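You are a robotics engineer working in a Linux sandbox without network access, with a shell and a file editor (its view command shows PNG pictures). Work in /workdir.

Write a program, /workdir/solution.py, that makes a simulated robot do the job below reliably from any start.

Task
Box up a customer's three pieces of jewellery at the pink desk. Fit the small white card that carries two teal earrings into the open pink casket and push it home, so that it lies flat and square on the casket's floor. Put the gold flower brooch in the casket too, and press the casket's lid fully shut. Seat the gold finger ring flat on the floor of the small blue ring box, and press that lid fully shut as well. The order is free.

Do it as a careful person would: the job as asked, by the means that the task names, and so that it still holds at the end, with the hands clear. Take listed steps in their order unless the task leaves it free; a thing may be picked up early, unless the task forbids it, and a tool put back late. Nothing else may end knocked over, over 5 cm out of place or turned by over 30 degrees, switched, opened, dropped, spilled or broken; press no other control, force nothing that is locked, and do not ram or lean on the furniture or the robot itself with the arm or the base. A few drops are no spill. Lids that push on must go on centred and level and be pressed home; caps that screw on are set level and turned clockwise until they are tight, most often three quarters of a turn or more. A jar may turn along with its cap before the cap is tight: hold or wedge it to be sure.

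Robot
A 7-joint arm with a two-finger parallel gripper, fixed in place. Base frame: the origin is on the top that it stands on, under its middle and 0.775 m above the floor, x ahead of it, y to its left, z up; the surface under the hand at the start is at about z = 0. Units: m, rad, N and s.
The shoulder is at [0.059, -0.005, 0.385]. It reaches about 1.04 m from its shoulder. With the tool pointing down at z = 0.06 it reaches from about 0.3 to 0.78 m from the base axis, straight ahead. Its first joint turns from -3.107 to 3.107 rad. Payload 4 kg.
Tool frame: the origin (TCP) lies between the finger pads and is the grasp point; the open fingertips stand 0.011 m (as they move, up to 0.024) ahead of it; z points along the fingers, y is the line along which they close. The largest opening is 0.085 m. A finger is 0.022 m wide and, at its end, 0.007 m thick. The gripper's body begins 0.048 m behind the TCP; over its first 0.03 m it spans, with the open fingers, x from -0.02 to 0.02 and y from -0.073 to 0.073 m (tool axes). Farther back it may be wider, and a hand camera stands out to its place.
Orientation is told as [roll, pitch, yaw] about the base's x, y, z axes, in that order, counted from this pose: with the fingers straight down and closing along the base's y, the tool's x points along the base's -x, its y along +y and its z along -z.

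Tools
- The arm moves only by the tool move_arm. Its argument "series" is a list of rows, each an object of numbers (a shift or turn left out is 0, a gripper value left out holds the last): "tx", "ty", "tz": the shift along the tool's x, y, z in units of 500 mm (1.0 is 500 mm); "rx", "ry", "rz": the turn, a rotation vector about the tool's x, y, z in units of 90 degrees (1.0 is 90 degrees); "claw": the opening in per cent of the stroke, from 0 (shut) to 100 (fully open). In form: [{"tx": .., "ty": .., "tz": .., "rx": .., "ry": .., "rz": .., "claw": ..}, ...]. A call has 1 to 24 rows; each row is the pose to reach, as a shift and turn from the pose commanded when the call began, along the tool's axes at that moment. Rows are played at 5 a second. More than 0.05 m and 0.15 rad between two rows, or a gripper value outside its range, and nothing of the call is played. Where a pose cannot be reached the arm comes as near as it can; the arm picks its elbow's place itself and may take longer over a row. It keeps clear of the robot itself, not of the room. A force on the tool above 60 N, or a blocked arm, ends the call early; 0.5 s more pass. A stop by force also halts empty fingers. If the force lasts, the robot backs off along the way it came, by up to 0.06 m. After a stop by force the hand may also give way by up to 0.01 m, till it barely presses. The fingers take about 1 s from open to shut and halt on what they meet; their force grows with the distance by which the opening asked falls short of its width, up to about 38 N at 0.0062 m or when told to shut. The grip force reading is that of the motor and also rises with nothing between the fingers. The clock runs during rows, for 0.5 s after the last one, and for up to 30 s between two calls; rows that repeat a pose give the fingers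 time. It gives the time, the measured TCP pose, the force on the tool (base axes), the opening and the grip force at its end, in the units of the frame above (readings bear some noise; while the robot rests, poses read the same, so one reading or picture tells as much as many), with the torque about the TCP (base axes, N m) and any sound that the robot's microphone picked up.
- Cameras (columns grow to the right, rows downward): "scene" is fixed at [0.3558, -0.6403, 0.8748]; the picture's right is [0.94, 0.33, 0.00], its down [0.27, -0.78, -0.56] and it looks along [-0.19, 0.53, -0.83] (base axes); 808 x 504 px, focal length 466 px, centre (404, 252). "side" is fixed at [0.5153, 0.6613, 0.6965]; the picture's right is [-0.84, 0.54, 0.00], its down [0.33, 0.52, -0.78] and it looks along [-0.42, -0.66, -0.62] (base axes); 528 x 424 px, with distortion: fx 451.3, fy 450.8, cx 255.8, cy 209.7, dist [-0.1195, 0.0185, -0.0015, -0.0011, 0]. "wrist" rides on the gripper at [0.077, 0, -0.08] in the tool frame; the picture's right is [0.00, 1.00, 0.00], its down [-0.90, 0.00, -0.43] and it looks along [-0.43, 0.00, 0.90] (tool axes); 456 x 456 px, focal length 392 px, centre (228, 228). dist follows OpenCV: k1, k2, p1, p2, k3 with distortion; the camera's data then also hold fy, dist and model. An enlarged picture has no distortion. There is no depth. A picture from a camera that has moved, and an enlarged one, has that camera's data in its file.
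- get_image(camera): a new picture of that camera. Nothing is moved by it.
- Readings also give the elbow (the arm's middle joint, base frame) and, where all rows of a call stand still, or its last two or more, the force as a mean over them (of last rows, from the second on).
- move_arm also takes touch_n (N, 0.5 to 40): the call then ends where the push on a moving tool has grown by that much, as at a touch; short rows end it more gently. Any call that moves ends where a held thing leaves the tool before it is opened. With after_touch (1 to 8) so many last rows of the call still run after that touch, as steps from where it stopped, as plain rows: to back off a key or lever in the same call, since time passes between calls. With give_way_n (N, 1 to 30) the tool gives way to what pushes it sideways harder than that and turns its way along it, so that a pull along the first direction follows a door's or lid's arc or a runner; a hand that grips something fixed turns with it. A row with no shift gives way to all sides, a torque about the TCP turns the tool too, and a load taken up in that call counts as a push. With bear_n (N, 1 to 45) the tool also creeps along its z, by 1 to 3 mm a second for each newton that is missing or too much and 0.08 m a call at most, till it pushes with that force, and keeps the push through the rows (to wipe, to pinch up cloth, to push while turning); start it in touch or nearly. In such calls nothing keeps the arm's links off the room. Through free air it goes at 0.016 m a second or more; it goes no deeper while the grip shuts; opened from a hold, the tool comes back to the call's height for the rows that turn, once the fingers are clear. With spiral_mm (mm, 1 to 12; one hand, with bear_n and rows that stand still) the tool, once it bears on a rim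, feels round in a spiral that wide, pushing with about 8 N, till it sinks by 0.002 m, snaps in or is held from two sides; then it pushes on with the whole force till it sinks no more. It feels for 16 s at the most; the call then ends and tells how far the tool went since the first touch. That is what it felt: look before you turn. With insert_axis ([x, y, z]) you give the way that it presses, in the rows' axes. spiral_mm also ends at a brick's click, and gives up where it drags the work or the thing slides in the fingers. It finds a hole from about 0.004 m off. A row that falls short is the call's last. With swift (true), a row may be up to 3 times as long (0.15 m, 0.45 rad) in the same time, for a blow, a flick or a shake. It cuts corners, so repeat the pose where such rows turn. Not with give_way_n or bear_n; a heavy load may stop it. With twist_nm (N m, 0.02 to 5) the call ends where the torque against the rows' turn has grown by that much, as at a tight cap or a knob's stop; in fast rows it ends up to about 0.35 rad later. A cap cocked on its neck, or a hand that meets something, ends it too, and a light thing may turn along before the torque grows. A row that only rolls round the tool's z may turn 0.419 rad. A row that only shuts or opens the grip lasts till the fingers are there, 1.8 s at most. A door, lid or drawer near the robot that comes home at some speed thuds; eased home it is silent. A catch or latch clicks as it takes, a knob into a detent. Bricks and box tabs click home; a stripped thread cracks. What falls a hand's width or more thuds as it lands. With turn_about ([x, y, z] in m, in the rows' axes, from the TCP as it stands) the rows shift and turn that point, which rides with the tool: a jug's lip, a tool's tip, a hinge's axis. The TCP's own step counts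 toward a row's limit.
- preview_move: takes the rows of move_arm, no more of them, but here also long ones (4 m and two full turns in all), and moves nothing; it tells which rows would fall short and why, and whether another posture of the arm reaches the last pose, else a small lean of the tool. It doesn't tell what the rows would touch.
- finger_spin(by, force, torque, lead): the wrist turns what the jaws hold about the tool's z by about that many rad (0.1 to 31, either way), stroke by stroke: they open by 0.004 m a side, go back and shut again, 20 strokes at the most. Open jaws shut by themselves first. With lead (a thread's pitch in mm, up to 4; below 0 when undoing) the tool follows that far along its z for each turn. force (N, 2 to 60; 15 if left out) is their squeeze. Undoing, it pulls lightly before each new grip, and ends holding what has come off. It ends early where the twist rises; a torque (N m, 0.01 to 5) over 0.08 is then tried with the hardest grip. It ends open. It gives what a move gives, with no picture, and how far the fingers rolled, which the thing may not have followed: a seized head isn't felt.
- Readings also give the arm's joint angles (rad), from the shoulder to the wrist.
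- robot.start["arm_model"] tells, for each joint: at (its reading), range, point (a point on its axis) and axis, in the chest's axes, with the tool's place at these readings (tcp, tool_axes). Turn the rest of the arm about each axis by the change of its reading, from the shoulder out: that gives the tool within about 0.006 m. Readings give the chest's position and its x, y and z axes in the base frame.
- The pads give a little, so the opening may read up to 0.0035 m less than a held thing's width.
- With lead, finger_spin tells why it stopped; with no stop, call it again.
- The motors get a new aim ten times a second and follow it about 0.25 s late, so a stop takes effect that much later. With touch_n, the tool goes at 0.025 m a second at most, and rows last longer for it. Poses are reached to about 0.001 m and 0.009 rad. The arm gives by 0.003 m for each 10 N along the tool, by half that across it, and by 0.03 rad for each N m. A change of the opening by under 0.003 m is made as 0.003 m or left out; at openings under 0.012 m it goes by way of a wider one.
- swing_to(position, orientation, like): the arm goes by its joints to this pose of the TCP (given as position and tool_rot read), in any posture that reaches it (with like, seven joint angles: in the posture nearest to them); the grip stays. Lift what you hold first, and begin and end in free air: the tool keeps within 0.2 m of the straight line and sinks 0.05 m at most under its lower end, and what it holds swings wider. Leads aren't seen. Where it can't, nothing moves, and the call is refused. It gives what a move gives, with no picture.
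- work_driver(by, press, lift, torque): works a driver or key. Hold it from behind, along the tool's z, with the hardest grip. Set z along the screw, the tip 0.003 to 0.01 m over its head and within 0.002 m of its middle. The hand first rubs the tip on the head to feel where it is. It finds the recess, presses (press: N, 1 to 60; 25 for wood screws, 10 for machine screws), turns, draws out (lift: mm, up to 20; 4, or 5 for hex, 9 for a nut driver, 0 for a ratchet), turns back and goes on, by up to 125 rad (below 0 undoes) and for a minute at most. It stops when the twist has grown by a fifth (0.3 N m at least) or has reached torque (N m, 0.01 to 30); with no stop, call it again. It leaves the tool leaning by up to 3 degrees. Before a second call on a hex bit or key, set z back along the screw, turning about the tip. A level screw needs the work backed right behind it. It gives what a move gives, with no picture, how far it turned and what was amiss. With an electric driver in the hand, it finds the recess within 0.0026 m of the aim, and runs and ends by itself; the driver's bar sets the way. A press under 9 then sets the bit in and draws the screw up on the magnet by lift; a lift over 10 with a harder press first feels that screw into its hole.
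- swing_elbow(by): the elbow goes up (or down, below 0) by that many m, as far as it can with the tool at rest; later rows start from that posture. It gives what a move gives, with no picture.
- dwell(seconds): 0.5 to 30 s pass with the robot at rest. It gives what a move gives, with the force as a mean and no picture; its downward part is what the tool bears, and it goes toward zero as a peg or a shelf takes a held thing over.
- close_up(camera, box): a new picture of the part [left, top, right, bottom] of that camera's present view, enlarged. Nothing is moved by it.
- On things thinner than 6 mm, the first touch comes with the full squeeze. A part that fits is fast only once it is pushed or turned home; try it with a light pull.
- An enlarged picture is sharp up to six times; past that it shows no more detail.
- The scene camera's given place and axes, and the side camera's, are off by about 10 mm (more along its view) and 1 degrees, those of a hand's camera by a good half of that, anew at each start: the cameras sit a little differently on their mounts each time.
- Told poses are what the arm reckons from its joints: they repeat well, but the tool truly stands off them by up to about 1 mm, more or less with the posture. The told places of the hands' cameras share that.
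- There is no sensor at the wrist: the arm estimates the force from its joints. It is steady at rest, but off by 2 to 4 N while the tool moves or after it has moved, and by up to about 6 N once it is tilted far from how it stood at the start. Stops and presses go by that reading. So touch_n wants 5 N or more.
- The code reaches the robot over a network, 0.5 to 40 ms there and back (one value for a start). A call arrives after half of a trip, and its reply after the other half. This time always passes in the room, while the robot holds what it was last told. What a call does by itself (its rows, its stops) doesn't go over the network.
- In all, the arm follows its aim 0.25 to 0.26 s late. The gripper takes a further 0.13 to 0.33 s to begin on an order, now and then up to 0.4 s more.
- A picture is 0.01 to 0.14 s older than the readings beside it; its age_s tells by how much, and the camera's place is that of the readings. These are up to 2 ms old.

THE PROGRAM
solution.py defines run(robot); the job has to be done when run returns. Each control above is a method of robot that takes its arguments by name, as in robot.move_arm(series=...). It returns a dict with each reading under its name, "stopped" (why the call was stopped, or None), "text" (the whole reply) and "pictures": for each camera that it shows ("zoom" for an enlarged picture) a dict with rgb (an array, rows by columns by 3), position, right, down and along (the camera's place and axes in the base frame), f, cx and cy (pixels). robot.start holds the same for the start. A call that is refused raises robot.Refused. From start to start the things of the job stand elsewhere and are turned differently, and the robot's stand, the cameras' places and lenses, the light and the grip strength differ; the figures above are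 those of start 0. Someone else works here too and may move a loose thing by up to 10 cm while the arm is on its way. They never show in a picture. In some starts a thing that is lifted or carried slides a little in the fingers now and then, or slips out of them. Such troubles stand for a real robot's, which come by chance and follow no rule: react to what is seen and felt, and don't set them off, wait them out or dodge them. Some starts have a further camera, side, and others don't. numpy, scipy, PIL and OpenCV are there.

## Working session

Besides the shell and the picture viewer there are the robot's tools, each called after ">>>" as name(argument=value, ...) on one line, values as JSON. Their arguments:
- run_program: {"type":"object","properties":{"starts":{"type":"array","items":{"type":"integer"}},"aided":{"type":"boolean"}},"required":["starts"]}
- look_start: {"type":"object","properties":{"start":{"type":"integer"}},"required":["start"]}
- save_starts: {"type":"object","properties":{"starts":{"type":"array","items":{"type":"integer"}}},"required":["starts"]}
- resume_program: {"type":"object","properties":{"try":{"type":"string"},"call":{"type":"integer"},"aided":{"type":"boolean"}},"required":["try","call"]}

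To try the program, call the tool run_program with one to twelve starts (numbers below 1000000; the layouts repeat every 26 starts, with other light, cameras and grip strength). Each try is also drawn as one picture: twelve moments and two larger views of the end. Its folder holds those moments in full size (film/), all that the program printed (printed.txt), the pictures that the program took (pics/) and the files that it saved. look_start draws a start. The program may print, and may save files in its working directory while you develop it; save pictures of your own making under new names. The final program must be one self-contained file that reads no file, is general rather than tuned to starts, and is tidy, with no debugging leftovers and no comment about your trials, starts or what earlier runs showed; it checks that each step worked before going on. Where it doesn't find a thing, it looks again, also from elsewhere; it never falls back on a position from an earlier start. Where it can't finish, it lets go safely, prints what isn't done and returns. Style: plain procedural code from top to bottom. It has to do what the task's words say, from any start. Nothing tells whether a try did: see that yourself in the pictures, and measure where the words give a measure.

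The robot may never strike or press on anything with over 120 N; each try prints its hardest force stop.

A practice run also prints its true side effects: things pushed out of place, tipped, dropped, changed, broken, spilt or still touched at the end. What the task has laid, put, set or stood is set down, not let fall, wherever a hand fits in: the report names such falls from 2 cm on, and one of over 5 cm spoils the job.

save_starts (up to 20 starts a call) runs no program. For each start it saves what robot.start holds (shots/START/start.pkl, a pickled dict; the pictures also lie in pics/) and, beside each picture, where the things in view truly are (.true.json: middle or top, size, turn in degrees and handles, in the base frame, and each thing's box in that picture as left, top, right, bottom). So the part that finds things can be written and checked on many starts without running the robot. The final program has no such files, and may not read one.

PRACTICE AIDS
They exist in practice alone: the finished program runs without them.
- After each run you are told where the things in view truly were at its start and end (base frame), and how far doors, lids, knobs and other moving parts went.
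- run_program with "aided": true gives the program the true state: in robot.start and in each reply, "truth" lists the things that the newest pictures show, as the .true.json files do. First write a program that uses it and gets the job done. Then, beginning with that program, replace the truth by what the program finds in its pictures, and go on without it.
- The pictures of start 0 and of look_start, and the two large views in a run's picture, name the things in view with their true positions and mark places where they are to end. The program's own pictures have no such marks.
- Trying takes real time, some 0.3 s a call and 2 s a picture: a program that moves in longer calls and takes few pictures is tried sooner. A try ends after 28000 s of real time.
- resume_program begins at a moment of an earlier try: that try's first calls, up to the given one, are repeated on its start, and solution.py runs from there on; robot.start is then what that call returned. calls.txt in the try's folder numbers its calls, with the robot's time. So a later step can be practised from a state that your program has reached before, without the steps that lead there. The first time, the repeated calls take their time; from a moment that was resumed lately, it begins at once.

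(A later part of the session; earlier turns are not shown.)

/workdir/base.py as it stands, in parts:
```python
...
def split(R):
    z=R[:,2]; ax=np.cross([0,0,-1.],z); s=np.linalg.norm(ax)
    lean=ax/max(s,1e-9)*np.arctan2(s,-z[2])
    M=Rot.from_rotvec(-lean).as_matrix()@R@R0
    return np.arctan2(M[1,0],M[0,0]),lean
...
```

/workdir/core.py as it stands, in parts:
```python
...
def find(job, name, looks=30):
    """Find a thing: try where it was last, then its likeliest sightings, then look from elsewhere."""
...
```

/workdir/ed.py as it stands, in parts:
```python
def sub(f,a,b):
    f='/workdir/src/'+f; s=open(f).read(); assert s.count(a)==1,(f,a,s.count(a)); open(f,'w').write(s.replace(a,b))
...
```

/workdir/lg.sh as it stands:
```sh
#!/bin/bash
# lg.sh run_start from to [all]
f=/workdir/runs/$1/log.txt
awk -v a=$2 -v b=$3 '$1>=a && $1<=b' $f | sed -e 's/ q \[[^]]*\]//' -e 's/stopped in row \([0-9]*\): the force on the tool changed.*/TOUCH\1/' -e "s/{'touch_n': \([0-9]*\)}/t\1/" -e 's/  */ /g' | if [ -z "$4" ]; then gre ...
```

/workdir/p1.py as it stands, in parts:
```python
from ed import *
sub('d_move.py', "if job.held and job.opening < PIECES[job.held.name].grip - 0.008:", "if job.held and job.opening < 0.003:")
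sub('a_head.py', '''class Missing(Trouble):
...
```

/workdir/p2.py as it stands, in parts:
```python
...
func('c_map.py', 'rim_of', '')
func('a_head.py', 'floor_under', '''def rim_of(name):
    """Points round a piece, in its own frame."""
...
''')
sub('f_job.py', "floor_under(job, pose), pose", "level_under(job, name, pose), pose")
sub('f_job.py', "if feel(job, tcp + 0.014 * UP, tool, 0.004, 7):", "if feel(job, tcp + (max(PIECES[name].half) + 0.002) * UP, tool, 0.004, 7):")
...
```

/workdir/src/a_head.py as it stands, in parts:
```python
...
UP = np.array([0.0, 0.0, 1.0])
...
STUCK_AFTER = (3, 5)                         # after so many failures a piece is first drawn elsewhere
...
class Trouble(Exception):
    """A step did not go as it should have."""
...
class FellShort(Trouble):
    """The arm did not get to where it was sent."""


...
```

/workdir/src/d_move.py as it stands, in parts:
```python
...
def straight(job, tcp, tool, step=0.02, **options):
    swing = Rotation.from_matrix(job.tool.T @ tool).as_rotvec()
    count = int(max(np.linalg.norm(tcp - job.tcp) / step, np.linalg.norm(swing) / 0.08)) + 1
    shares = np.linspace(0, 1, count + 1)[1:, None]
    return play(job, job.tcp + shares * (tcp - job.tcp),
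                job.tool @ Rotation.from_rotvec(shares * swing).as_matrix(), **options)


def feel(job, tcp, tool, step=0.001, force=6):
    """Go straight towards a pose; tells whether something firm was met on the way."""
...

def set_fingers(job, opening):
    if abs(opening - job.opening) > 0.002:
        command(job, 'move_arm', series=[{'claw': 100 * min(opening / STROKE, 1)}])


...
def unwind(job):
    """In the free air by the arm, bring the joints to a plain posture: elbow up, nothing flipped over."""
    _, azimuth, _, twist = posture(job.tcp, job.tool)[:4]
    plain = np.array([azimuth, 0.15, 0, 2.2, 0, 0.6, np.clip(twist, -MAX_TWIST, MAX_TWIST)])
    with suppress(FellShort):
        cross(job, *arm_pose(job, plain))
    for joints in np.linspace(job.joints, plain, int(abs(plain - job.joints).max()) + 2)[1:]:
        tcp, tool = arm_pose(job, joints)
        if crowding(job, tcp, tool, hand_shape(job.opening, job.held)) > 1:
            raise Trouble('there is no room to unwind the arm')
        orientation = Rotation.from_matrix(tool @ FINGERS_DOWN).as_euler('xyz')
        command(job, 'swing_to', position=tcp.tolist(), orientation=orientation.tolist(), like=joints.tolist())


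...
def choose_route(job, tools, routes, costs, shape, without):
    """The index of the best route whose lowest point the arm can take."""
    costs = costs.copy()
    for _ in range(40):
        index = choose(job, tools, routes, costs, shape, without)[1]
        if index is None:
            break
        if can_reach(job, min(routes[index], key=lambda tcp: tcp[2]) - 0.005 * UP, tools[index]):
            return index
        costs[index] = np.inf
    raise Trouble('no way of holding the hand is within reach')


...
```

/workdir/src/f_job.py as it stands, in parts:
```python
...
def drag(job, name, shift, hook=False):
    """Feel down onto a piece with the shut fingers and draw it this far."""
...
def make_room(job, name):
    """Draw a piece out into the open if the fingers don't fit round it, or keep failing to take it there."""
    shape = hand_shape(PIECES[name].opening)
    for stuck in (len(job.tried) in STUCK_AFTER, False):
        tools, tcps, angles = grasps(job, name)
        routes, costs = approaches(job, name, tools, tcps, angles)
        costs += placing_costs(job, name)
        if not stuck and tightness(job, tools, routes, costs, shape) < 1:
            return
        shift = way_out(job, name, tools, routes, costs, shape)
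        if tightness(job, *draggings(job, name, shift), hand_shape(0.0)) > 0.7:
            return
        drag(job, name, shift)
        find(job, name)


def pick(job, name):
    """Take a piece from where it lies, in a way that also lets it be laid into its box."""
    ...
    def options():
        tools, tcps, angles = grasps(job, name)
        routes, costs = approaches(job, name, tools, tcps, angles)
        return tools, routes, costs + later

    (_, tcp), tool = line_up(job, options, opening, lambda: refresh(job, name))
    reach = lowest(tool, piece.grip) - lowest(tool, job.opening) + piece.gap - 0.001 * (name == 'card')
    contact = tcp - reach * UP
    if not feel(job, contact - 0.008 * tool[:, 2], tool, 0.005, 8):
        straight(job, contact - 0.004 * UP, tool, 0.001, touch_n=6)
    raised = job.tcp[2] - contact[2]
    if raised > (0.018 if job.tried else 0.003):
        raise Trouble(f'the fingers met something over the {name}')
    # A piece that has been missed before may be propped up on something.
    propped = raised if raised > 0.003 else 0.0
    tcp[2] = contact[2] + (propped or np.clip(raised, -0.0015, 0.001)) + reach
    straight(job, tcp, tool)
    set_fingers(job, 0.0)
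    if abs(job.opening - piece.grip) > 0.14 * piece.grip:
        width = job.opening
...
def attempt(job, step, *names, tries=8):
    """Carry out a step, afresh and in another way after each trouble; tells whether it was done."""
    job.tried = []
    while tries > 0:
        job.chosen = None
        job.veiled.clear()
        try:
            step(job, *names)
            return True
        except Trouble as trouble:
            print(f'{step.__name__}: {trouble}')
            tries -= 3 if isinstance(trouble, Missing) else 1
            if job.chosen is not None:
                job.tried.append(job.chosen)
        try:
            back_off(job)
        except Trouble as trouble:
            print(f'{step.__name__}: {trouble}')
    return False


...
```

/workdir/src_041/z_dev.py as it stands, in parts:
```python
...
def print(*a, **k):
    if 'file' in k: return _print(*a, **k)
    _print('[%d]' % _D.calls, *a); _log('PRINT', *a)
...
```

```bash
cd /workdir; ./lg.sh 044_start22 250 430 | cut -c1-150
```

```text
253 339.4 >> lies_well brooch
254 339.4 scan brooch score 1.03 [ 0.1309 -0.2748 0. ] err [ -1.1 -0.8 -167. ] z0.029
255 339.4 edges casket crisp 0.71 moved [-0.4 -0.2 0.1] err [-0.1 -0.6 -0.1] z0.024
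255 339.4 >> nudge_brooch
255 339.4 >> shove casket
255 339.4 choose 0.02 own 0.00 crowd [0. 0. 0. 0.] head 180 pitch 0 roll -0 r 0.273 az -75 tw -105
256 339.4 preview every row is in reach
261 344.5 scan brooch score 0.99 [ 0.1305 -0.2752 0. ] err [ -1.5 -1.2 -167. ] z0.029
262 344.5 edges casket crisp 0.68 moved [ 0.1 -0.1 0. ] err [ 0. -0.8 -0.1] z0.024
267 355.8 >> lies_well brooch
268 355.8 scan brooch score 0.97 [ 0.1358 -0.2342 0. ] err [ 1.8 -0.2 -157. ] z0.029
269 355.8 edges casket crisp 0.68 moved [-0.1 0.2 0. ] err [-0.1 -0.5 -0.1] z0.024
269 355.8 >> make_room card
269 355.8 tightness 0.00
269 355.8 >> pick card
269 355.8 choose 0.63 own 0.58 crowd [0. 0.] head 184 pitch -15 roll -2 r 0.252 az -124 tw -53
270 355.8 preview every row is in reach
276 363.9 scan card score 1.06 [ 0.0044 -0.1903 0.0873] err [-0.6 -1.3 2. ] z0.005
276 363.9 edges card crisp 0.94 moved [ 0.6 0.7 -2.1] err [ 0.1 -0.7 -0.1] z0.005
279 369.0 PRINT pack: the fingers met something over the card
279 369.0 >> back_off
281 373.1 >> find casket
281 373.1 choose 0.05 own 0.00 crowd [0.] head 210 pitch 15 roll -0 r 0.276 az -48 tw -102
287 378.3 scan casket score 1.45 [ 0.1299 -0.2695 0. ] err [-0.1 0.5 0. ] z0.024
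287 378.3 edges casket crisp 0.86 moved [ 0. -0.7 -0.2] err [-0. -0.3 -0.2] z0.024
287 378.3 edges casket crisp 0.86 moved [ 0. 0.2 -0.2] err [-0.1 -0.4 -0.3] z0.024
287 378.3 >> make_room card
287 378.3 tightness 0.00
287 378.3 >> pick card
287 378.3 choose 1.65 own 1.33 crowd [0. 0.] head 4 pitch 15 roll 2 r 0.251 az -124 tw 127
288 378.3 preview would fall short: row 1 (row 1: joint 4 at its end (1 is at the shoulder); short by 0.232 m and 2.217 rad; no clear posture reaches 
288 378.3 choose 1.86 own 1.50 crowd [0. 0.] head 4 pitch 20 roll 2 r 0.268 az -129 tw 132
289 378.3 preview would fall short: row 1 (row 1: joint 4 at its end (1 is at the shoulder); short by 0.237 m and 2.269 rad; no clear posture reaches 
289 378.3 choose 2.10 own 1.70 crowd [0. 0.] head 4 pitch 25 roll 2 r 0.287 az -133 tw 136
290 378.3 preview would fall short: row 1 (row 1: joint 4 at its end (1 is at the shoulder); short by 0.235 m and 2.251 rad; no clear posture reaches 
290 378.3 choose 2.12 own 1.50 crowd [0. 0.04] head 183 pitch -35 roll -0 r 0.316 az -141 tw -36
291 378.3 preview would fall short: row 1 (row 1: joint 4 at its end (1 is at the shoulder); short by 0.18 m and 0.611 rad; no clear posture reaches t
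291 378.3 choose 2.14 own 1.78 crowd [0. 0.] head 184 pitch -35 roll -2 r 0.325 az -139 tw -37
292 378.3 preview would fall short: row 1 (row 1: the arm would meet the robot's body; short by 0.011 m and 0.035 rad; no clear posture reaches the la
292 378.3 choose 2.19 own 1.65 crowd [0. 0.] head 184 pitch -30 roll -2 r 0.306 az -136 tw -40
293 378.3 preview would fall short: row 1 (row 1: joint 4 at its end (1 is at the shoulder); short by 0.162 m and 0.506 rad; no clear posture reaches 
293 378.3 choose 2.27 own 1.57 crowd [0. 0.] head 184 pitch -25 roll -2 r 0.287 az -133 tw -44
294 378.3 preview would fall short: row 1 (row 1: joint 4 at its end (1 is at the shoulder); short by 0.165 m and 0.489 rad; no clear posture reaches 
294 378.3 choose 2.28 own 1.37 crowd [0. 0.06] head 183 pitch -30 roll -0 r 0.297 az -138 tw -39
295 378.3 preview would fall short: row 1 (row 1: joint 4 at its end (1 is at the shoulder); short by 0.179 m and 0.576 rad; no clear posture reaches 
295 378.3 choose 2.28 own 1.21 crowd [0. 0.11] head 3 pitch 20 roll -0 r 0.258 az -131 tw 134
296 378.3 preview would fall short: row 1 (row 1: joint 4 at its end (1 is at the shoulder); short by 0.238 m and 2.251 rad; no clear posture reaches 
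296 378.3 choose 2.32 own 2.07 crowd [0. 0.] head 4 pitch 10 roll 5 r 0.249 az -117 tw 121
297 378.3 preview would fall short: row 1 (row 1: joint 4 at its end (1 is at the shoulder); short by 0.222 m and 2.147 rad; another posture of the ar
301 387.5 scan card score 1.09 [ 0.0031 -0.1907 0.0873] err [-1.9 -1.7 2. ] z0.005
301 387.5 edges card crisp 0.97 moved [ 1.2 0.7 -2.1] err [-0.7 -1. -0.1] z0.005
307 397.8 PRINT pack: the fingers closed to 40 mm, which is not the card
307 397.8 >> back_off
309 401.8 >> find casket
309 401.8 choose 0.17 own 0.00 crowd [0.] head 30 pitch 15 roll -0 r 0.340 az -98 tw 128
314 405.5 scan casket score 1.46 [ 0.1299 -0.2704 0. ] err [-0.1 -0.4 0. ] z0.024
314 405.5 edges casket crisp 0.88 moved [-0.2 -0.9 -0.2] err [-0.3 -1.2 -0.2] z0.024
314 405.5 edges casket crisp 0.88 moved [-0.2 -0.9 0.1] err [-0.3 -1.2 -0.2] z0.024
314 405.5 >> recover card
314 405.5 >> find card
314 405.5 choose 0.20 own 0.19 crowd [0.] head -27 pitch 15 roll 12 r 0.318 az -135 tw 107
317 408.5 scan card score 1.09 [ 0.0033 -0.187 0. ] err [-1.7 -2. -2. ] z0.005
317 408.5 edges card crisp 0.97 moved [1.3 0.5 1.6] err [-0.4 -1.5 -0.4] z0.005
317 408.5 >> make_room card
317 408.5 tightness 0.04
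317 408.5 >> pick card
317 408.5 choose 2.59 own 1.91 crowd [0. 0.04] head 183 pitch -35 roll -2 r 0.321 az -140 tw -38
318 408.5 preview would fall short: row 1 (row 1: the arm would meet the robot's body; short by 0.024 m and 0.279 rad; no clear posture reaches the la
318 408.5 choose 2.70 own 1.79 crowd [0. 0.05] head 183 pitch -30 roll -2 r 0.302 az -137 tw -41
319 408.5 preview would fall short: row 1 (row 1: the arm would meet the robot's body; short by 0.024 m and 0.297 rad; no clear posture reaches the la
319 408.5 choose 2.81 own 2.17 crowd [0. 0.04] head 3 pitch 35 roll 2 r 0.321 az -140 tw 142
320 408.5 preview would fall short: row 1 (row 1: the arm would meet the robot's body; short by 0.035 m and 0.105 rad; no clear posture reaches the la
320 408.5 choose 2.85 own 1.71 crowd [0. 0.06] head 183 pitch -25 roll -2 r 0.283 az -134 tw -44
321 408.5 preview would fall short: row 1 (row 1: the arm would meet the robot's body; short by 0.026 m and 0.314 rad; no clear posture reaches the la
321 408.5 choose 2.89 own 2.04 crowd [0. 0.05] head 3 pitch 30 roll 2 r 0.302 az -137 tw 139
322 408.5 preview would fall short: row 1 (row 1: the arm would meet the robot's body; short by 0.032 m and 0.087 rad; no clear posture reaches the la
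322 408.5 choose 2.96 own 1.66 crowd [0. 0.06] head 182 pitch -20 roll -2 r 0.264 az -129 tw -48
323 408.5 preview would fall short: row 1 (row 1: the arm would meet the robot's body; short by 0.027 m and 0.314 rad; no clear posture reaches the la
323 408.5 choose 3.00 own 1.95 crowd [0. 0.06] head 3 pitch 25 roll 2 r 0.283 az -134 tw 136
324 408.5 preview would fall short: row 1 (row 1: the arm would meet the robot's body; short by 0.031 m and 0.087 rad; no clear posture reaches the la
324 408.5 choose 3.07 own 1.91 crowd [0. 0.06] head 2 pitch 20 roll 2 r 0.264 az -129 tw 132
325 408.5 preview would fall short: row 1 (row 1: the arm would meet the robot's body; short by 0.028 m and 0.07 rad; no clear posture reaches the las
325 408.5 choose 3.09 own 1.58 crowd [0. 0.07] head 182 pitch -15 roll -2 r 0.248 az -125 tw -53
326 408.5 preview would fall short: row 1 (row 1: the arm would meet the robot's body; short by 0.029 m and 0.349 rad; no clear posture reaches the la
326 408.5 choose 3.19 own 2.76 crowd [0. 0.] head 184 pitch -35 roll -4 r 0.329 az -138 tw -39
327 408.5 preview would fall short: row 1 (row 1: the arm would meet the robot's body; short by 0.012 m and 0.14 rad; no clear posture reaches the las
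327 408.5 choose 3.23 own 1.89 crowd [0. 0.07] head 2 pitch 15 roll 2 r 0.248 az -125 tw 127
328 408.5 preview would fall short: row 1 (row 1: the arm would meet the robot's body; short by 0.027 m and 0.07 rad; no clear posture reaches the las
328 408.5 choose 3.24 own 2.64 crowd [0. 0.] head 184 pitch -30 roll -4 r 0.311 az -135 tw -42
329 408.5 preview would fall short: row 1 (row 1: the arm would meet the robot's body; short by 0.012 m and 0.14 rad; no clear posture reaches the las
329 408.5 choose 3.33 own 2.56 crowd [0. 0.] head 184 pitch -25 roll -5 r 0.293 az -132 tw -46
330 408.5 preview would fall short: row 1 (row 1: the arm would meet the robot's body; short by 0.012 m and 0.157 rad; no clear posture reaches the la
330 408.5 choose 3.40 own 3.02 crowd [0. 0.] head 4 pitch 35 roll 4 r 0.329 az -138 tw 141
331 408.5 preview would fall short: row 1 (row 1: the arm would meet the robot's body; short by 0.023 m and 0.07 rad; no clear posture reaches the las
331 408.5 choose 3.42 own 2.89 crowd [0. 0.] head 4 pitch 30 roll 4 r 0.311 az -135 tw 138
332 408.5 preview would fall short: row 1 (row 1: the arm would meet the robot's body; short by 0.02 m and 0.052 rad; no clear posture reaches the las
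332 408.5 choose 3.45 own 2.51 crowd [0. 0.] head 183 pitch -20 roll -5 r 0.275 az -127 tw -50
333 408.5 preview would fall short: row 1 (row 1: the arm would meet the robot's body; short by 0.013 m and 0.157 rad; no clear posture reaches the la
333 408.5 choose 3.48 own 2.81 crowd [0. 0.] head 4 pitch 25 roll 5 r 0.293 az -132 tw 134
334 408.5 preview would fall short: row 1 (row 1: the arm would meet the robot's body; short by 0.017 m and 0.052 rad; no clear posture reaches the la
334 408.5 choose 3.49 own 2.44 crowd [0. 0.] head 183 pitch -15 roll -5 r 0.259 az -123 tw -55
335 408.5 preview would fall short: row 1 (row 1: the arm would meet the robot's body; short by 0.016 m and 0.192 rad; no clear posture reaches the la
335 408.5 choose 3.57 own 2.76 crowd [0. 0.] head 3 pitch 20 roll 5 r 0.275 az -127 tw 130
336 408.5 preview would fall short: row 1 (row 1: the arm would meet the robot's body; short by 0.015 m and 0.035 rad; no clear posture reaches the la
336 408.5 choose 3.68 own 2.74 crowd [0. 0.] head 3 pitch 15 roll 5 r 0.259 az -123 tw 125
337 408.5 preview would fall short: row 1 (row 1: the arm would meet the robot's body; short by 0.013 m and 0.035 rad; no clear posture reaches the la
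337 408.5 choose 4.58 own 1.63 crowd [0. 0.42] head 182 pitch -35 roll -0 r 0.312 az -142 tw -36
338 408.5 preview would fall short: row 1 (row 1: the arm would meet the robot's body; short by 0.033 m and 0.401 rad; no clear posture reaches the la
338 408.5 choose 4.81 own 1.89 crowd [0. 0.42] head 2 pitch 35 roll -0 r 0.312 az -142 tw 144
339 408.5 preview would fall short: row 1 (row 1: the arm would meet the robot's body; short by 0.044 m and 0.122 rad; no clear posture reaches the la
339 408.5 choose 4.82 own 1.51 crowd [0. 0.45] head 182 pitch -30 roll -0 r 0.292 az -139 tw -39
340 408.5 preview would fall short: row 1 (row 1: the arm would meet the robot's body; short by 0.033 m and 0.419 rad; no clear posture reaches the la
340 408.5 choose 5.01 own 1.76 crowd [0. 0.45] head 2 pitch 30 roll -0 r 0.292 az -139 tw 141
341 408.5 preview would fall short: row 1 (row 1: the arm would meet the robot's body; short by 0.041 m and 0.105 rad; no clear posture reaches the la
341 408.5 choose 5.11 own 1.43 crowd [0. 0.49] head 182 pitch -25 roll -0 r 0.273 az -136 tw -43
342 408.5 preview would fall short: row 1 (row 1: the arm would meet the robot's body; short by 0.034 m and 0.419 rad; no clear posture reaches the la
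342 408.5 choose 5.26 own 1.67 crowd [0. 0.49] head 2 pitch 25 roll -0 r 0.273 az -136 tw 137
343 408.5 preview would fall short: row 1 (row 1: the arm would meet the robot's body; short by 0.04 m and 0.105 rad; no clear posture reaches the las
343 408.5 choose 5.43 own 1.37 crowd [0. 0.52] head 182 pitch -20 roll -0 r 0.254 az -132 tw -47
344 408.5 preview would fall short: row 1 (row 1: the arm would meet the robot's body; short by 0.036 m and 0.436 rad; no clear posture reaches the la
344 408.5 choose 5.55 own 1.63 crowd [0. 0.52] head 2 pitch 20 roll -0 r 0.254 az -132 tw 133
345 408.5 preview would fall short: row 1 (row 1: the arm would meet the robot's body; short by 0.039 m and 0.105 rad; no clear posture reaches the la
345 408.5 choose 9.42 own 1.91 crowd [0.03 1.19] head 180 pitch -35 roll 2 r 0.303 az -144 tw -35
346 408.5 preview would fall short: row 1 (row 1: the arm would meet the robot's body; short by 0.039 m and 0.471 rad; no clear posture reaches the la
346 408.5 choose 9.66 own 2.17 crowd [0.03 1.19] head 0 pitch 35 roll -2 r 0.303 az -144 tw 145
347 408.5 preview would fall short: row 1 (row 1: the arm would meet the robot's body; short by 0.049 m and 0.14 rad; no clear posture reaches the las
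347 408.5 choose 9.78 own 1.79 crowd [0. 1.24] head 180 pitch -30 roll 2 r 0.283 az -141 tw -38
348 408.5 preview would fall short: row 1 (row 1: the arm would meet the robot's body; short by 0.04 m and 0.489 rad; no clear posture reaches the las
348 408.5 choose 9.99 own 2.04 crowd [0. 1.24] head 0 pitch 30 roll -2 r 0.283 az -141 tw 142
349 408.5 preview would fall short: row 1 (row 1: the arm would meet the robot's body; short by 0.048 m and 0.14 rad; no clear posture reaches the las
349 408.5 choose 10.18 own 1.71 crowd [0. 1.29] head 181 pitch -25 roll 2 r 0.263 az -138 tw -41
350 408.5 preview would fall short: row 1 (row 1: the arm would meet the robot's body; short by 0.041 m and 0.489 rad; no clear posture reaches the la
350 408.5 choose 10.36 own 1.96 crowd [0. 1.29] head 1 pitch 25 roll -2 r 0.263 az -138 tw 139
351 408.5 preview would fall short: row 1 (row 1: the arm would meet the robot's body; short by 0.046 m and 0.122 rad; no clear posture reaches the la
351 408.5 choose 16.99 own 2.77 crowd [0.69 2.31] head 179 pitch -35 roll 4 r 0.295 az -146 tw -34
352 408.5 preview would fall short: row 1 (row 1: the arm would meet the robot's body; short by 0.044 m and 0.541 rad; no clear posture reaches the la
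352 408.5 choose 17.25 own 3.03 crowd [0.69 2.31] head -1 pitch 35 roll -4 r 0.295 az -146 tw 146
353 408.5 preview would fall short: row 1 (row 1: the arm would meet the robot's body; short by 0.053 m and 0.157 rad; no clear posture reaches the la
353 408.5 choose 17.51 own 2.65 crowd [0.06 2.39] head 179 pitch -30 roll 4 r 0.275 az -144 tw -36
354 408.5 preview would fall short: row 1 (row 1: the arm would meet the robot's body; short by 0.045 m and 0.559 rad; no clear posture reaches the la
354 408.5 choose 17.74 own 2.90 crowd [0.06 2.39] head -1 pitch 30 roll -4 r 0.275 az -144 tw 144
355 408.5 preview would fall short: row 1 (row 1: the arm would meet the robot's body; short by 0.053 m and 0.157 rad; no clear posture reaches the la
355 408.5 choose 18.01 own 2.58 crowd [0.06 2.46] head 179 pitch -25 roll 5 r 0.254 az -140 tw -39
356 408.5 preview would fall short: row 1 (row 1: the arm would meet the robot's body; short by 0.045 m and 0.559 rad; no clear posture reaches the la
356 408.5 choose 18.21 own 2.82 crowd [0.06 2.46] head -1 pitch 25 roll -5 r 0.254 az -140 tw 141
357 408.5 preview would fall short: row 1 (row 1: the arm would meet the robot's body; short by 0.052 m and 0.122 rad; no clear posture reaches the la
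357 408.5 PRINT pack: no way of holding the hand is within reach
357 408.5 >> back_off
357 408.5 >> find casket
357 408.5 choose 0.17 own 0.12 crowd [0.] head -30 pitch 5 roll -0 r 0.254 az -82 tw 52
361 413.6 scan casket score 1.43 [ 0.1297 -0.2712 0. ] err [-0.3 -1.2 0. ] z0.024
361 413.6 edges casket crisp 0.85 moved [-0.2 0.1 -0.2] err [-0.5 -1.1 -0.2] z0.024
361 413.6 edges casket crisp 0.85 moved [-0.2 0.1 0. ] err [-0.5 -1.1 -0.2] z0.024
361 413.6 >> make_room card
361 413.6 tightness 0.04
361 413.6 >> pick card
361 413.6 choose 2.49 own 1.86 crowd [0. 0.04] head 183 pitch -35 roll -2 r 0.321 az -140 tw -38
362 413.6 preview would fall short: row 1 (row 1: the arm would meet the robot's body; short by 0.012 m and 0.122 rad; no clear posture reaches the la
362 413.6 choose 2.61 own 1.74 crowd [0. 0.05] head 183 pitch -30 roll -2 r 0.302 az -137 tw -41
363 413.6 preview would fall short: row 1 (row 1: the arm would meet the robot's body; short by 0.012 m and 0.122 rad; no clear posture reaches the la
363 413.6 choose 2.76 own 1.66 crowd [0. 0.06] head 183 pitch -25 roll -2 r 0.283 az -134 tw -44
364 413.6 preview would fall short: row 1 (row 1: the arm would meet the robot's body; short by 0.012 m and 0.122 rad; no clear posture reaches the la
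364 413.6 choose 2.87 own 1.61 crowd [0. 0.06] head 182 pitch -20 roll -2 r 0.264 az -129 tw -48
365 413.6 preview would fall short: row 1 (row 1: the arm would meet the robot's body; short by 0.013 m and 0.122 rad; no clear posture reaches the la
365 413.6 choose 2.90 own 2.22 crowd [0. 0.04] head 3 pitch 35 roll 2 r 0.321 az -140 tw 142
366 413.6 preview would fall short: row 1 (row 1: the arm would meet the robot's body; short by 0.023 m and 0.07 rad; no clear posture reaches the las
366 413.6 choose 2.98 own 2.09 crowd [0. 0.05] head 3 pitch 30 roll 2 r 0.302 az -137 tw 139
367 413.6 preview would fall short: row 1 (row 1: the arm would meet the robot's body; short by 0.02 m and 0.052 rad; no clear posture reaches the las
367 413.6 choose 2.99 own 1.53 crowd [0. 0.07] head 182 pitch -15 roll -2 r 0.248 az -125 tw -53
368 413.6 preview would fall short: row 1 (row 1: the arm would meet the robot's body; short by 0.013 m and 0.14 rad; no clear posture reaches the las
368 413.6 choose 3.09 own 2.00 crowd [0. 0.06] head 3 pitch 25 roll 2 r 0.283 az -134 tw 136
369 413.6 preview would fall short: row 1 (row 1: the arm would meet the robot's body; short by 0.019 m and 0.052 rad; no clear posture reaches the la
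369 413.6 choose 3.09 own 2.72 crowd [0. 0.] head 184 pitch -35 roll -4 r 0.329 az -138 tw -39
370 413.6 preview would fall short: row 1 (row 1: the arm would meet the robot's body; short by 0.003 m and 0.035 rad; no clear posture reaches the la
370 413.6 choose 3.14 own 2.59 crowd [0. 0.] head 184 pitch -30 roll -4 r 0.311 az -135 tw -42
371 413.6 preview would fall short: row 1 (row 1: the arm would meet the robot's body; short by 0.003 m and 0.035 rad; no clear posture reaches the la
371 413.6 choose 3.15 own 1.94 crowd [0. 0.06] head 2 pitch 20 roll 2 r 0.264 az -129 tw 132
372 413.6 preview would fall short: row 1 (row 1: the arm would meet the robot's body; short by 0.017 m and 0.035 rad; no clear posture reaches the la
372 413.6 choose 3.24 own 2.51 crowd [0. 0.] head 184 pitch -25 roll -5 r 0.293 az -132 tw -46
373 413.6 preview every row is in reach
376 422.0 scan card score 1.03 [ 0.0056 -0.1855 0. ] err [ 0.6 -0.5 -2. ] z0.005
376 422.0 edges card crisp 0.89 moved [0.2 0.1 1.7] err [ 0.8 -0.4 -0.3] z0.005
382 431.1 PRINT pack: the fingers closed to 0 mm, which is not the card
382 431.1 >> back_off
384 435.1 >> find casket
384 435.1 choose 0.05 own 0.00 crowd [0.] head 210 pitch 15 roll -0 r 0.276 az -48 tw -102
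388 441.9 swin 0 {'by': 0.3} [ 0.1761 -0.2433 0.2316] w 0.044 F [3.7 0.5 2.7] 
390 441.9 scan casket score 1.44 [ 0.1295 -0.2691 0. ] err [-0.5 0.9 0. ] z0.024
390 441.9 edges casket crisp 0.85 moved [ 0.4 -0.9 -0.1] err [-0. 0. -0.1] z0.024
390 441.9 edges casket crisp 0.85 moved [0.4 1. 0. ] err [-0. -0.1 -0.1] z0.024
390 441.9 >> recover card
390 441.9 >> find card
390 441.9 choose 0.17 own 0.00 crowd [0.] head 150 pitch 15 roll -0 r 0.259 az -76 tw -134
393 444.8 scan card score 1.09 [ 0.0038 -0.1864 0. ] err [-1.2 -1.4 -2. ] z0.005
393 444.8 edges card crisp 0.97 moved [1.7 0.9 1.7] err [ 0.5 -0.5 -0.3] z0.005
393 444.8 >> make_room card
393 444.8 way_out [-0. -0.055 0. ]
393 444.8 tightness 0.00
393 444.8 >> drag card
393 444.8 choose 0.20 own 0.09 crowd [0. 0. 0. 0.] head 240 pitch -10 roll -0 r 0.311 az -108 tw -12
394 444.8 preview would fall short: row 1 (row 1: joint 4 at its end (1 is at the shoulder); short by 0.11 m and 0.838 rad; another posture of the arm
398 453.0 scan card score 1.09 [ 0.0045 -0.1845 0. ] err [-0.5 0.5 -2. ] z0.005
398 453.0 edges card crisp 0.76 moved [ 1. -0.8 1.9] err [ 0.5 -0.3 -0.1] z0.005
408 475.9 dragged [-0. -0.055 0. ] now [ 0.0055 -0.2293 0.0329] true (array([ 0.007 , -0.235 , 0.0349]), 0.005, 0) box (array([ 0.13, -0.27, 0. ]), 0.
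408 475.9 >> find card
408 475.9 choose 0.14 own 0.00 crowd [0.] head 165 pitch 15 roll -0 r 0.274 az -74 tw -121
411 481.2 swin 0 {'by': 0.3} [ 0.0575 -0.2428 0.2324] w 0.0 F [1.1 0.6 1.5] 
413 481.2 scan card score 1.09 [ 0.0065 -0.2353 0. ] err [-0.5 -0.3 -2. ] z0.005
413 481.2 edges card crisp 0.97 moved [1. 0.4 1.8] err [ 0.5 0.1 -0.2] z0.005
413 481.2 tightness 0.00
413 481.2 >> pick card
413 481.2 choose 1.56 own 0.92 crowd [0. 0.] head 182 pitch 0 roll -2 r 0.256 az -103 tw -75
414 481.2 preview every row is in reach
419 487.6 scan card score 1.06 [ 0.0065 -0.2359 0. ] err [-0.5 -0.9 -2. ] z0.005
419 487.6 edges card crisp 0.95 moved [1.1 0.7 1.7] err [ 0.7 -0.2 -0.3] z0.005
425 497.4 >> place card
425 497.4 choose 0.61 own 0.00 crowd [0. 0. 0.] head 180 pitch 0 roll -3 r 0.309 az -78 tw -102
426 497.4 preview every row is in reach
426 497.4 way [ 0.001 -0.238 0.057] [ 0.001 -0.238 0.057] [ 0.048 -0.248 0.081] [ 0.123 -0.289 0.081] [ 0.123 -0.289 0.081]
429 500.5 edges card crisp 0.93 moved [ 0.5 0.3 -0.5] err [ 0.6 -0.3 -0.5] z0.059
430 500.5 edges casket crisp 0.72 moved [ 0. -0.6 0.2] err [-0. -0.6 0. ] z0.024
```

```bash
cd /workdir; awk '$1>=270 && $1<=281' runs/044_start22/log.txt | cut -c1-250; echo; awk '$1>=298 && $1<=307' runs/044_start22/log.txt | cut -c1-250; echo;  awk '$1>=374 && $1<=382' runs/044_start22/log.txt | cut -c1-250; echo; awk '$1>=88 && $1<=96' runs/044_start16/log.txt | cut -c1-280; echo; ./lg.sh 044_start18 150 166 a; ./lg.sh 044_start5 80 92 a
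```

```text
270 355.8   preview every row is in reach
271 357.2     move 3  [ 0.13   -0.2668  0.2198] w 0.0 F [2.7 2.3 0.7] q [-0.7   0.29  0.76  2.34 -0.36  0.62 -1.4 ]  
272 359.2     move 7  [-0.0534 -0.2015  0.2201] w 0.0 F [1.1 1.  0.2] q [-1.69  0.36  0.77  2.31 -0.49  0.88 -0.26]  
273 359.9     move 1  [-0.0523 -0.2035  0.2201] w 0.0 F [1.5 1.6 0.5] q [-1.68  0.36  0.77  2.3  -0.48  0.88 -0.27]  
274 362.3     move 9  [-0.0186 -0.1946  0.0917] w 0.0 F [1.  2.4 1.9] q [-1.96  0.72  0.34  2.47 -1.12  0.43  0.28]  
275 363.9     move 1  [-0.0183 -0.1944  0.0915] w 0.044 F [1.7 1.2 2.8] q [-1.96  0.73  0.33  2.47 -1.12  0.43  0.29]  
276 363.9   scan card score 1.06 [ 0.0044 -0.1903  0.0873] err [-0.6 -1.3  2. ] z0.005
276 363.9   edges card crisp 0.94 moved [ 0.6  0.7 -2.1] err [ 0.1 -0.7 -0.1] z0.005
277 364.7     move 1  [-0.0185 -0.1955  0.0913] w 0.044 F [ 0.1  2.4 -0.1] q [-1.96  0.73  0.33  2.47 -1.13  0.43  0.28]  
278 367.6     move 12 {'touch_n': 8} [-0.0037 -0.1912  0.0374] w 0.044 F [ 3.7 -0.6  0.3] q [-2.05  0.92  0.17  2.49 -1.78  0.32  0.9 ]  
279 369.0     move 16 {'touch_n': 6} [-0.004  -0.1912  0.0374] w 0.044 F [ 3.7 -0.6  0.2] q [-2.05  0.92  0.17  2.49 -1.78  0.32  0.9 ]  
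279 369.0 PRINT pack: the fingers met something over the card
279 369.0 >> back_off
280 370.6     move 5 {'touch_n': 15} [-0.0036 -0.1912  0.0578] w 0.044 F [1.1 1.8 0.2] q [-2.1   0.84  0.09  2.5  -1.57  0.25  0.69]  
281 373.1     move 6 {'touch_n': 15} [-0.0166 -0.1938  0.1062] w 0.044 F [1.7 0.9 1.8] q [-1.96  0.67  0.34  2.48 -1.02  0.44  0.18]  
281 373.1 >> find casket
281 373.1   choose 0.05 own 0.00 crowd [0.] head 210 pitch 15 roll -0 r 0.276 az -48 tw -102

298 384.4     move 24  [-0.0343 -0.2105  0.2196] w 0.044 F [ 1.7  1.1 -1.9] q [-2.04  0.27  0.11  2.31 -0.18  0.74  2.35]  
299 385.1     move 1  [-0.0341 -0.2104  0.2196] w 0.044 F [ 1.8  0.7 -1.5] q [-2.03  0.27  0.11  2.31 -0.18  0.74  2.35]  
300 387.5     move 9  [-0.0124 -0.1972  0.0936] w 0.044 F [ 0.7 -0.2  1.4] q [-2.13  0.69 -0.08  2.48 -0.28  0.16  2.4 ]  
301 387.5   scan card score 1.09 [ 0.0031 -0.1907  0.0873] err [-1.9 -1.7  2. ] z0.005
301 387.5   edges card crisp 0.97 moved [ 1.2  0.7 -2.1] err [-0.7 -1.  -0.1] z0.005
302 388.3     move 1  [-0.0131 -0.1985  0.0928] w 0.044 F [ 0.2 -0.2  1.9] q [-2.15  0.69 -0.09  2.47 -0.28  0.16  2.41]  
303 391.2     move 12 {'touch_n': 8} [-0.0041 -0.1938  0.0348] w 0.044 F [ 3.4 -0.2  2.4] q [-2.18  0.92 -0.16  2.48 -0.26 -0.1   2.39]  
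304 394.4     move 13 {'touch_n': 6} [-0.0025 -0.1921  0.0256] w 0.0444 F [1.5 1.5 6.3] q [-2.19  0.96 -0.17  2.49 -0.26 -0.14  2.38]  
305 395.1     move 1  [-0.0012 -0.1911  0.0256] w 0.044 F [0.  0.9 2.8] q [-2.18  0.96 -0.17  2.49 -0.26 -0.14  2.38]  
306 396.7     move 1  [-0.0012 -0.192   0.0262] w 0.0404 F [1.1 0.1 4.7] q [-2.18  0.96 -0.17  2.49 -0.26 -0.14  2.38]  
307 397.8     move 1  [-0.0013 -0.1919  0.0257] w 0.044 F [1.3 1.3 4.3] q [-2.18  0.96 -0.17  2.49 -0.26 -0.15  2.38]  
307 397.8 PRINT pack: the fingers closed to 40 mm, which is not the card
307 397.8 >> back_off

374 419.3     move 22  [-0.0926 -0.21    0.2216] w 0.044 F [2.2 1.2 1.8] q [-1.92  0.54  0.72  2.09 -0.51  1.14 -0.11]  
375 422.0     move 10  [-0.032  -0.1942  0.0888] w 0.044 F [0.3 0.9 1.3] q [-2.    0.83  0.48  2.31 -0.92  0.72  0.22]  
376 422.0   scan card score 1.03 [ 0.0056 -0.1855  0.    ] err [ 0.6 -0.5 -2. ] z0.005
376 422.0   edges card crisp 0.89 moved [0.2 0.1 1.7] err [ 0.8 -0.4 -0.3] z0.005
377 422.9     move 1  [-0.0308 -0.1946  0.088 ] w 0.044 F [ 3.5 -0.5  1.2] q [-2.    0.84  0.48  2.31 -0.92  0.72  0.21]  
378 425.9     move 12 {'touch_n': 8} [-0.0097 -0.1888  0.0421] w 0.044 F [1.1 2.3 0.8] q [-2.05  0.96  0.34  2.35 -1.14  0.58  0.39]  
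379 427.2     move 20 {'touch_n': 6} [-0.0096 -0.1887  0.0412] w 0.044 F [1.6 0.8 1.6] q [-2.06  0.97  0.33  2.35 -1.14  0.57  0.4 ]  
380 427.9     move 1  [-0.0096 -0.1886  0.0411] w 0.044 F [1.6 0.7 1.7] q [-2.06  0.97  0.33  2.35 -1.14  0.57  0.4 ]  
381 429.6     move 1  [-0.0096 -0.1886  0.0411] w 0.0 F [1.6 0.8 1.7] q [-2.06  0.97  0.33  2.35 -1.14  0.57  0.4 ]  
382 431.1     move 1  [-0.0096 -0.1886  0.0411] w 0.044 F [1.7 0.8 1.6] q [-2.06  0.97  0.33  2.35 -1.14  0.57  0.4 ]  
382 431.1 PRINT pack: the fingers closed to 0 mm, which is not the card
382 431.1 >> back_off

 88 127.6     move 11  [ 0.3149 -0.448   0.2207] w 0.036 F [-0.2  1.4 -0.3] q [-1.14  0.58 -0.1   1.74  0.04  0.65  0.16]  
 89 129.9     move 9  [ 0.3296 -0.465   0.09  ] w 0.036 F [-0.5  0.7 -0.3] q [-1.11  0.86 -0.06  1.72  0.04  0.39  0.16]  
 90 129.9   scan ring score 1.81 [ 0.337  -0.4739  0.    ] err [  -1.     1.1 -137. ] z0.003
 91 130.7     move 1  [ 0.3299 -0.466   0.0907] w 0.036 F [ 1.2  1.1 -1.4] q [-1.11  0.86 -0.06  1.72  0.04  0.4   0.16]  
 92 133.7     move 12 {'touch_n': 8} [ 0.336  -0.4736  0.0331] w 0.036 F [-1.   0.2  0.1] q [-1.1   0.99 -0.06  1.67  0.04  0.31  0.16]  
 93 135.5     move 13 {'touch_n': 6} [ 0.3367 -0.4731  0.0295] w 0.036 F [-1.   0.9 -0.6] q [-1.12  1.   -0.08  1.67  0.04  0.3   0.18] stopped in row 6: the force on the tool changed by as much as was aske 
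 94 136.2     move 1  [ 0.3369 -0.4742  0.0322] w 0.036 F [-1.7  2.  -3. ] q [-1.09  0.99 -0.05  1.68  0.04  0.3   0.15]  
 95 137.7     move 1  [ 0.337  -0.4742  0.0322] w 0.0 F [-0.6  1.5 -2.5] q [-1.08  0.99 -0.04  1.67  0.04  0.31  0.15]  
 96 139.0     move 1  [ 0.3371 -0.4747  0.0322] w 0.036 F [-1.7 -0.3 -2.6] q [-1.08  0.99 -0.04  1.67  0.04  0.31  0.15]  
 96 139.0 PRINT pack: the fingers closed to 0 mm, which is not the ring
 96 139.0 >> back_off

150 209.3 scan brooch score 1.02 [ 0.2591 -0.0806 0. ] err [ 0.1 -1.6 -76. ] z0.029
151 209.3 edges casket crisp 0.72 moved [-0.2 0.1 -0.1] err [-0.1 -0.3 -0.4] z0.024
151 209.3 >> make_room card
151 209.3 tightness 0.01
151 209.3 >> pick card
151 209.3 choose 1.20 own 1.06 crowd [0. 0.01] head -56 pitch -25 roll 2 r 0.629 az -61 tw 6
152 209.3 preview every row is in reach
153 211.7 move 7 [ 0.2943 -0.115 0.3396] w 0.0 F [ 0.6 0.5 -0.2] 
154 212.4 move 1 [ 0.2944 -0.1149 0.3396] w 0.0 F [ 0.4 0.4 -0.2] 
155 215.6 move 13 [ 0.3065 -0.4538 0.3401] w 0.0 F [-2.4 1.2 0.2] 
156 216.3 move 1 [ 0.3091 -0.4532 0.3398] w 0.0 F [-1.1 1.6 -0.5] 
157 220.1 move 16 [ 0.3105 -0.4616 0.0876] w 0.0 F [-1. 0.4 -0.4] 
158 221.7 move 1 [ 0.3109 -0.4616 0.0878] w 0.0443 F [-0.6 0.2 -0.5] 
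159 221.7 scan card score 1.00 [ 0.2989 -0.4381 5.4105] err [-2.1 1.9 4. ] z0.005
159 221.7 edges card crisp 0.88 moved [ 0.2 -2. -4.7] err [-1.9 -0. -0.7] z0.005
160 222.5 move 1 [ 0.3097 -0.4608 0.0884] w 0.0443 F [-1.3 0.5 -2.1] 
161 225.4 move 12 t8 [ 0.2965 -0.4393 0.0333] w 0.0443 F [-1.4 -0.4 -0.7] 
162 228.1 move 11 t6 [ 0.2962 -0.4378 0.0256] w 0.0443 F [-2.2 0.7 3.6] 
163 228.9 move 1 [ 0.2959 -0.4367 0.0257] w 0.0443 F [-1. -1.2 0. ] 
164 230.5 move 1 [ 0.2956 -0.4369 0.0266] w 0.04 F [-0.5 0.1 1.6] 
165 231.6 move 1 [ 0.296 -0.4369 0.0258] w 0.0435 F [-0.5 0.1 0.6] 
165 231.6 PRINT pack: the fingers closed to 40 mm, which is not the card
165 231.6 >> back_off
166 233.1 move 5 t15 [ 0.2954 -0.4366 0.0455] w 0.044 F [-1.7 0. -0.5] 
 80 113.8 move 3 [ 0.4841 -0.1673 0.309 ] w 0.0 F [ 1.6 -2. 0.7] 
 81 119.1 move 24 [ 0.4496 -0.1781 0.31 ] w 0.0 F [ 3.1 -1.8 -1.2] 
 82 121.4 move 9 [ 0.4377 -0.1829 0.3098] w 0.0 F [ 0.7 -1.1 -0.4] 
 83 124.9 move 14 [ 0.4432 -0.2209 0.0903] w 0.0 F [-0.1 -1.6 1.2] 
 84 126.4 move 1 [ 0.4432 -0.2209 0.0903] w 0.036 F [-0.1 -1.6 1.2] 
 85 126.4 scan ring score 1.59 [ 0.4455 -0.2323 0. ] err [ -0.5 -1.3 -32. ] z0.003
 86 127.2 move 1 [ 0.4442 -0.2212 0.0903] w 0.036 F [-0.2 0.1 0.3] 
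 87 130.1 move 12 t8 [ 0.4451 -0.2313 0.0324] w 0.036 F [ 0.6 -0.3 0.8] 
 88 133.5 move 12 t6 [ 0.4452 -0.2324 0.0243] w 0.036 F [-1. -1. 0.6] TOUCH12
 89 134.2 move 1 [ 0.4463 -0.2329 0.0258] w 0.036 F [-0.4 1. -1.7] 
 90 135.5 move 1 [ 0.4463 -0.2329 0.0257] w 0.0 F [-0.3 1. -1.7] 
 91 137.0 move 1 [ 0.4462 -0.2329 0.0257] w 0.036 F [-0.3 0.9 -1.6] 
 91 137.0 PRINT pack: the fingers closed to 0 mm, which is not the ring
 91 137.0 >> back_off
 92 138.5 move 5 t15 [ 0.4456 -0.2327 0.0463] w 0.036 F [ 0.6 -0.6 0.8] 
```

```bash
cd /workdir; grep -H "PRINT" runs/0{24,32,37,40,44}_*/log.txt | sed -e 's/runs.//' -e 's/.log.txt//' | grep -v "All three" | awk '{$2="";$3="";$4=""; print}' | cut -c1-120 | head -80
```

```text
024_start108:    pack: the fingers closed to 0 mm, which is not the ring
024_start129:120    the fingers closed to 0 mm, which is not the brooch
032_start114:    pack: the fingers closed to 0 mm, which is not the ring
032_start114:100    the ring slipped out of the fingers
032_start119:    pack: the fingers met something over the ring
032_start129:128    the brooch slipped out of the fingers
032_start129:181    the fingers closed to 0 mm, which is not the card
032_start20:115    the fingers closed to 0 mm, which is not the brooch
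032_start23:    pack: the ring slipped out of the fingers
032_start23:    pack: the ring slipped out of the fingers
032_start23:182    the ring was not found
032_start23:304    the ring was not found
032_start23:425    the ring was not found
032_start23:600    the ring was not found
032_start23:727    the ring was not found
032_start23:918    the ring was not found
032_start23:934    no way of holding the hand is within reach
032_start23:950    no way of holding the hand is within reach
032_start23:966    no way of holding the hand is within reach
032_start23:982    no way of holding the hand is within reach
032_start23:998    no way of holding the hand is within reach
032_start23:1014    no way of holding the hand is within reach
032_start23:1030    no way of holding the hand is within reach
032_start23:1046    no way of holding the hand is within reach
032_start23:1060    the card slipped out of the fingers
032_start23:1151    the card was not found
032_start23:1247    the card was not found
032_start23:1346    the card was not found
032_start23:1443    the card was not found
032_start23:1544    the card was not found
032_start23:1640    the card was not found
032_start23:1740    the card was not found
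032_start23:1741    done: the ring is not packed; the ring box is not shut; the brooch is not packed; the card is not pa
032_start9:    pack: the ring slipped out of the fingers
037_start109:105    the fingers closed to 0 mm, which is not the ring
037_start2:    pack: the fingers closed to 0 mm, which is not the ring
037_start2:196    the card slipped out of the fingers
037_start22:158    the fingers met something over the card
037_start23:157    the card slipped out of the fingers
040_start124:170    the card slipped out of the fingers
044_start124:    pack: the ring slipped out of the fingers
044_start124:    pack: the ring slipped out of the fingers
044_start16:    pack: the fingers closed to 0 mm, which is not the ring
044_start16:    pack: the fingers closed to 0 mm, which is not the ring
044_start16:133    the ring slipped out of the fingers
044_start18:165    the fingers closed to 40 mm, which is not the card
044_start2:122    the brooch slipped out of the fingers
044_start2:185    the card slipped out of the fingers
044_start2:206    the fingers met something over the card
044_start2:244    the card does not lie well in the casket
044_start22:    pack: the ring slipped out of the fingers
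044_start22:108    the ring slipped out of the fingers
044_start22:169    the ring slipped out of the fingers
044_start22:279    the fingers met something over the card
044_start22:307    the fingers closed to 40 mm, which is not the card
044_start22:357    no way of holding the hand is within reach
044_start22:382    the fingers closed to 0 mm, which is not the card
044_start23:    pack: the ring slipped out of the fingers
044_start5:    pack: the fingers closed to 0 mm, which is not the ring
044_start5:138    the ring slipped out of the fingers
044_start9:    pack: the fingers closed to 0 mm, which is not the ring
```

```bash
cd /workdir; cp -r src src_044; python3 - <<'E'
from ed import *
sub('a_head.py','"""The arm did not get to where it was sent."""','"""The arm did not get to where it was sent, or has no way of getting there."""')
sub('d_move.py',"    raise Trouble('no way of holding the hand is within reach')","    raise FellShort('no way of holding the hand is within reach')")
sub('d_move.py','''def set_fingers(job, opening):''','''def touch_down(job, tcp, tool):
    """Come down along the tool until it rests on what is expected at this pose; gives how much higher that was."""
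    if not feel(job, tcp - 0.008 * tool[:, 2], tool, 0.005, 8):
        # The force reading wanders, so a touch that comes early is tried once more.
        for _ in range(2):
            touched = straight(job, tcp - 0.008 * UP, tool, 0.001, touch_n=6)
            if touched and job.tcp[2] < tcp[2] + 0.003:
                break
        if not touched:
            raise FellShort('the arm would not come all the way down')
    return job.tcp[2] - tcp[2]


def set_fingers(job, opening):''')
sub('f_job.py','''    if not feel(job, contact - 0.008 * tool[:, 2], tool, 0.005, 8):
        straight(job, contact - 0.004 * UP, tool, 0.001, touch_n=6)
    raised = job.tcp[2] - contact[2]
''','''    raised = touch_down(job, contact, tool)
''')
sub('f_job.py','''    for stuck in (len(job.tried) in STUCK_AFTER, False):''','''    for stuck in (len(job.tried) in STUCK_AFTER or isinstance(job.trouble, FellShort), False):''')
sub('f_job.py','''        drag(job, name, shift)
        find(job, name)


def pick''','''        with suppress(FellShort):
            drag(job, name, shift)
        find(job, name)


def pick''')
sub('f_job.py','''    job.tried = []
    while''','''    job.tried, job.trouble = [], None
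    while''')
sub('f_job.py','''            tries -= 3 if isinstance(trouble, Missing) else 1
''','''            job.trouble = trouble
            tries -= 3 if isinstance(trouble, Missing) else 1
''')
E
grep -n "job.trouble\|job.tried\|job.chosen\|job.taken_at" src/*.py | cut -c1-140
# how often did the touch-down end without a touch stop?
python3 - <<'E'
import glob,re
n=0;miss=0
for f in sorted(glob.glob('/workdir/runs/0[34]*_start*/log.txt')):
    L=open(f).read().split('\n'); mode=None
    for i,l in enumerate(L):
        if '>> ' in l: mode=l.split('>> ')[1]
        if mode and mode.startswith('pick') and "{'touch_n': 6}" in l:
            n+=1
            if 'stopped' not in l: miss+=1; print(f.split('/')[3],mode,re.sub(r' q \[.*','',l)[:120])
print(n,miss)
E
```

```text
src/d_move.py:82:        job.held = job.chosen = None
src/d_move.py:275:    for tool in job.tried:
src/d_move.py:315:        job.chosen = tools[index]
src/f_job.py:163:    for stuck in (len(job.tried) in STUCK_AFTER or isinstance(job.trouble, FellShort), False):
src/f_job.py:192:    if raised > (0.018 if job.tried else 0.003):
src/f_job.py:205:    job.taken_at = job.tcp, job.tool
src/f_job.py:344:    if job.held and len(job.tried) > 1:
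src/f_job.py:346:    if piece.box not in job.poses or job.tried:
src/f_job.py:422:    tcp, tool = job.taken_at
src/f_job.py:430:    job.tried, job.trouble = [], None
src/f_job.py:432:        job.chosen = None
src/f_job.py:439:            job.trouble = trouble
src/f_job.py:441:            if job.chosen is not None:
src/f_job.py:442:                job.tried.append(job.chosen)
030_start110 pick card 1298 1355.2     move 17 {'touch_n': 6} [-0.0489 -0.1892  0.0387] w 0.044 F [-0.1  0.  -1.3]
037_start22 pick card 158 224.7     move 16 {'touch_n': 6} [-0.0041 -0.1921  0.0375] w 0.0444 F [ 1.3  1.5 -0.6]
040_start124 pick card 200 293.9     move 13 {'touch_n': 6} [ 0.3082 -0.4059  0.025 ] w 0.0451 F [-0.5 -1.   5.2]
042_start16 pick ring  74 107.2     move 13 {'touch_n': 6} [ 0.2615 -0.4401  0.0244] w 0.0364 F [0.5 2.9 4.9]
042_start22 pick card 261 347.3     move 17 {'touch_n': 6} [-0.0039 -0.1913  0.0392] w 0.0444 F [0.9 0.6 1. ]
043_start22 pick card 167 221.6     move 14 {'touch_n': 6} [-0.0041 -0.1922  0.035 ] w 0.0444 F [1.4 1.5 1.2]
043_start22 pick card 223 281.9     move 12 {'touch_n': 6} [ 0.0299 -0.2251  0.0247] w 0.0448 F [2.1 1.3 5. ]
044_start18 pick card 162 228.1     move 11 {'touch_n': 6} [ 0.2962 -0.4378  0.0256] w 0.0443 F [-2.2  0.7  3.6]
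044_start22 pick card 279 369.0     move 16 {'touch_n': 6} [-0.004  -0.1912  0.0374] w 0.044 F [ 3.7 -0.6  0.2]
044_start22 pick card 304 394.4     move 13 {'touch_n': 6} [-0.0025 -0.1921  0.0256] w 0.0444 F [1.5 1.5 6.3]
044_start22 pick card 379 427.2     move 20 {'touch_n': 6} [-0.0096 -0.1887  0.0412] w 0.044 F [1.6 0.8 1.6]
224 11
```

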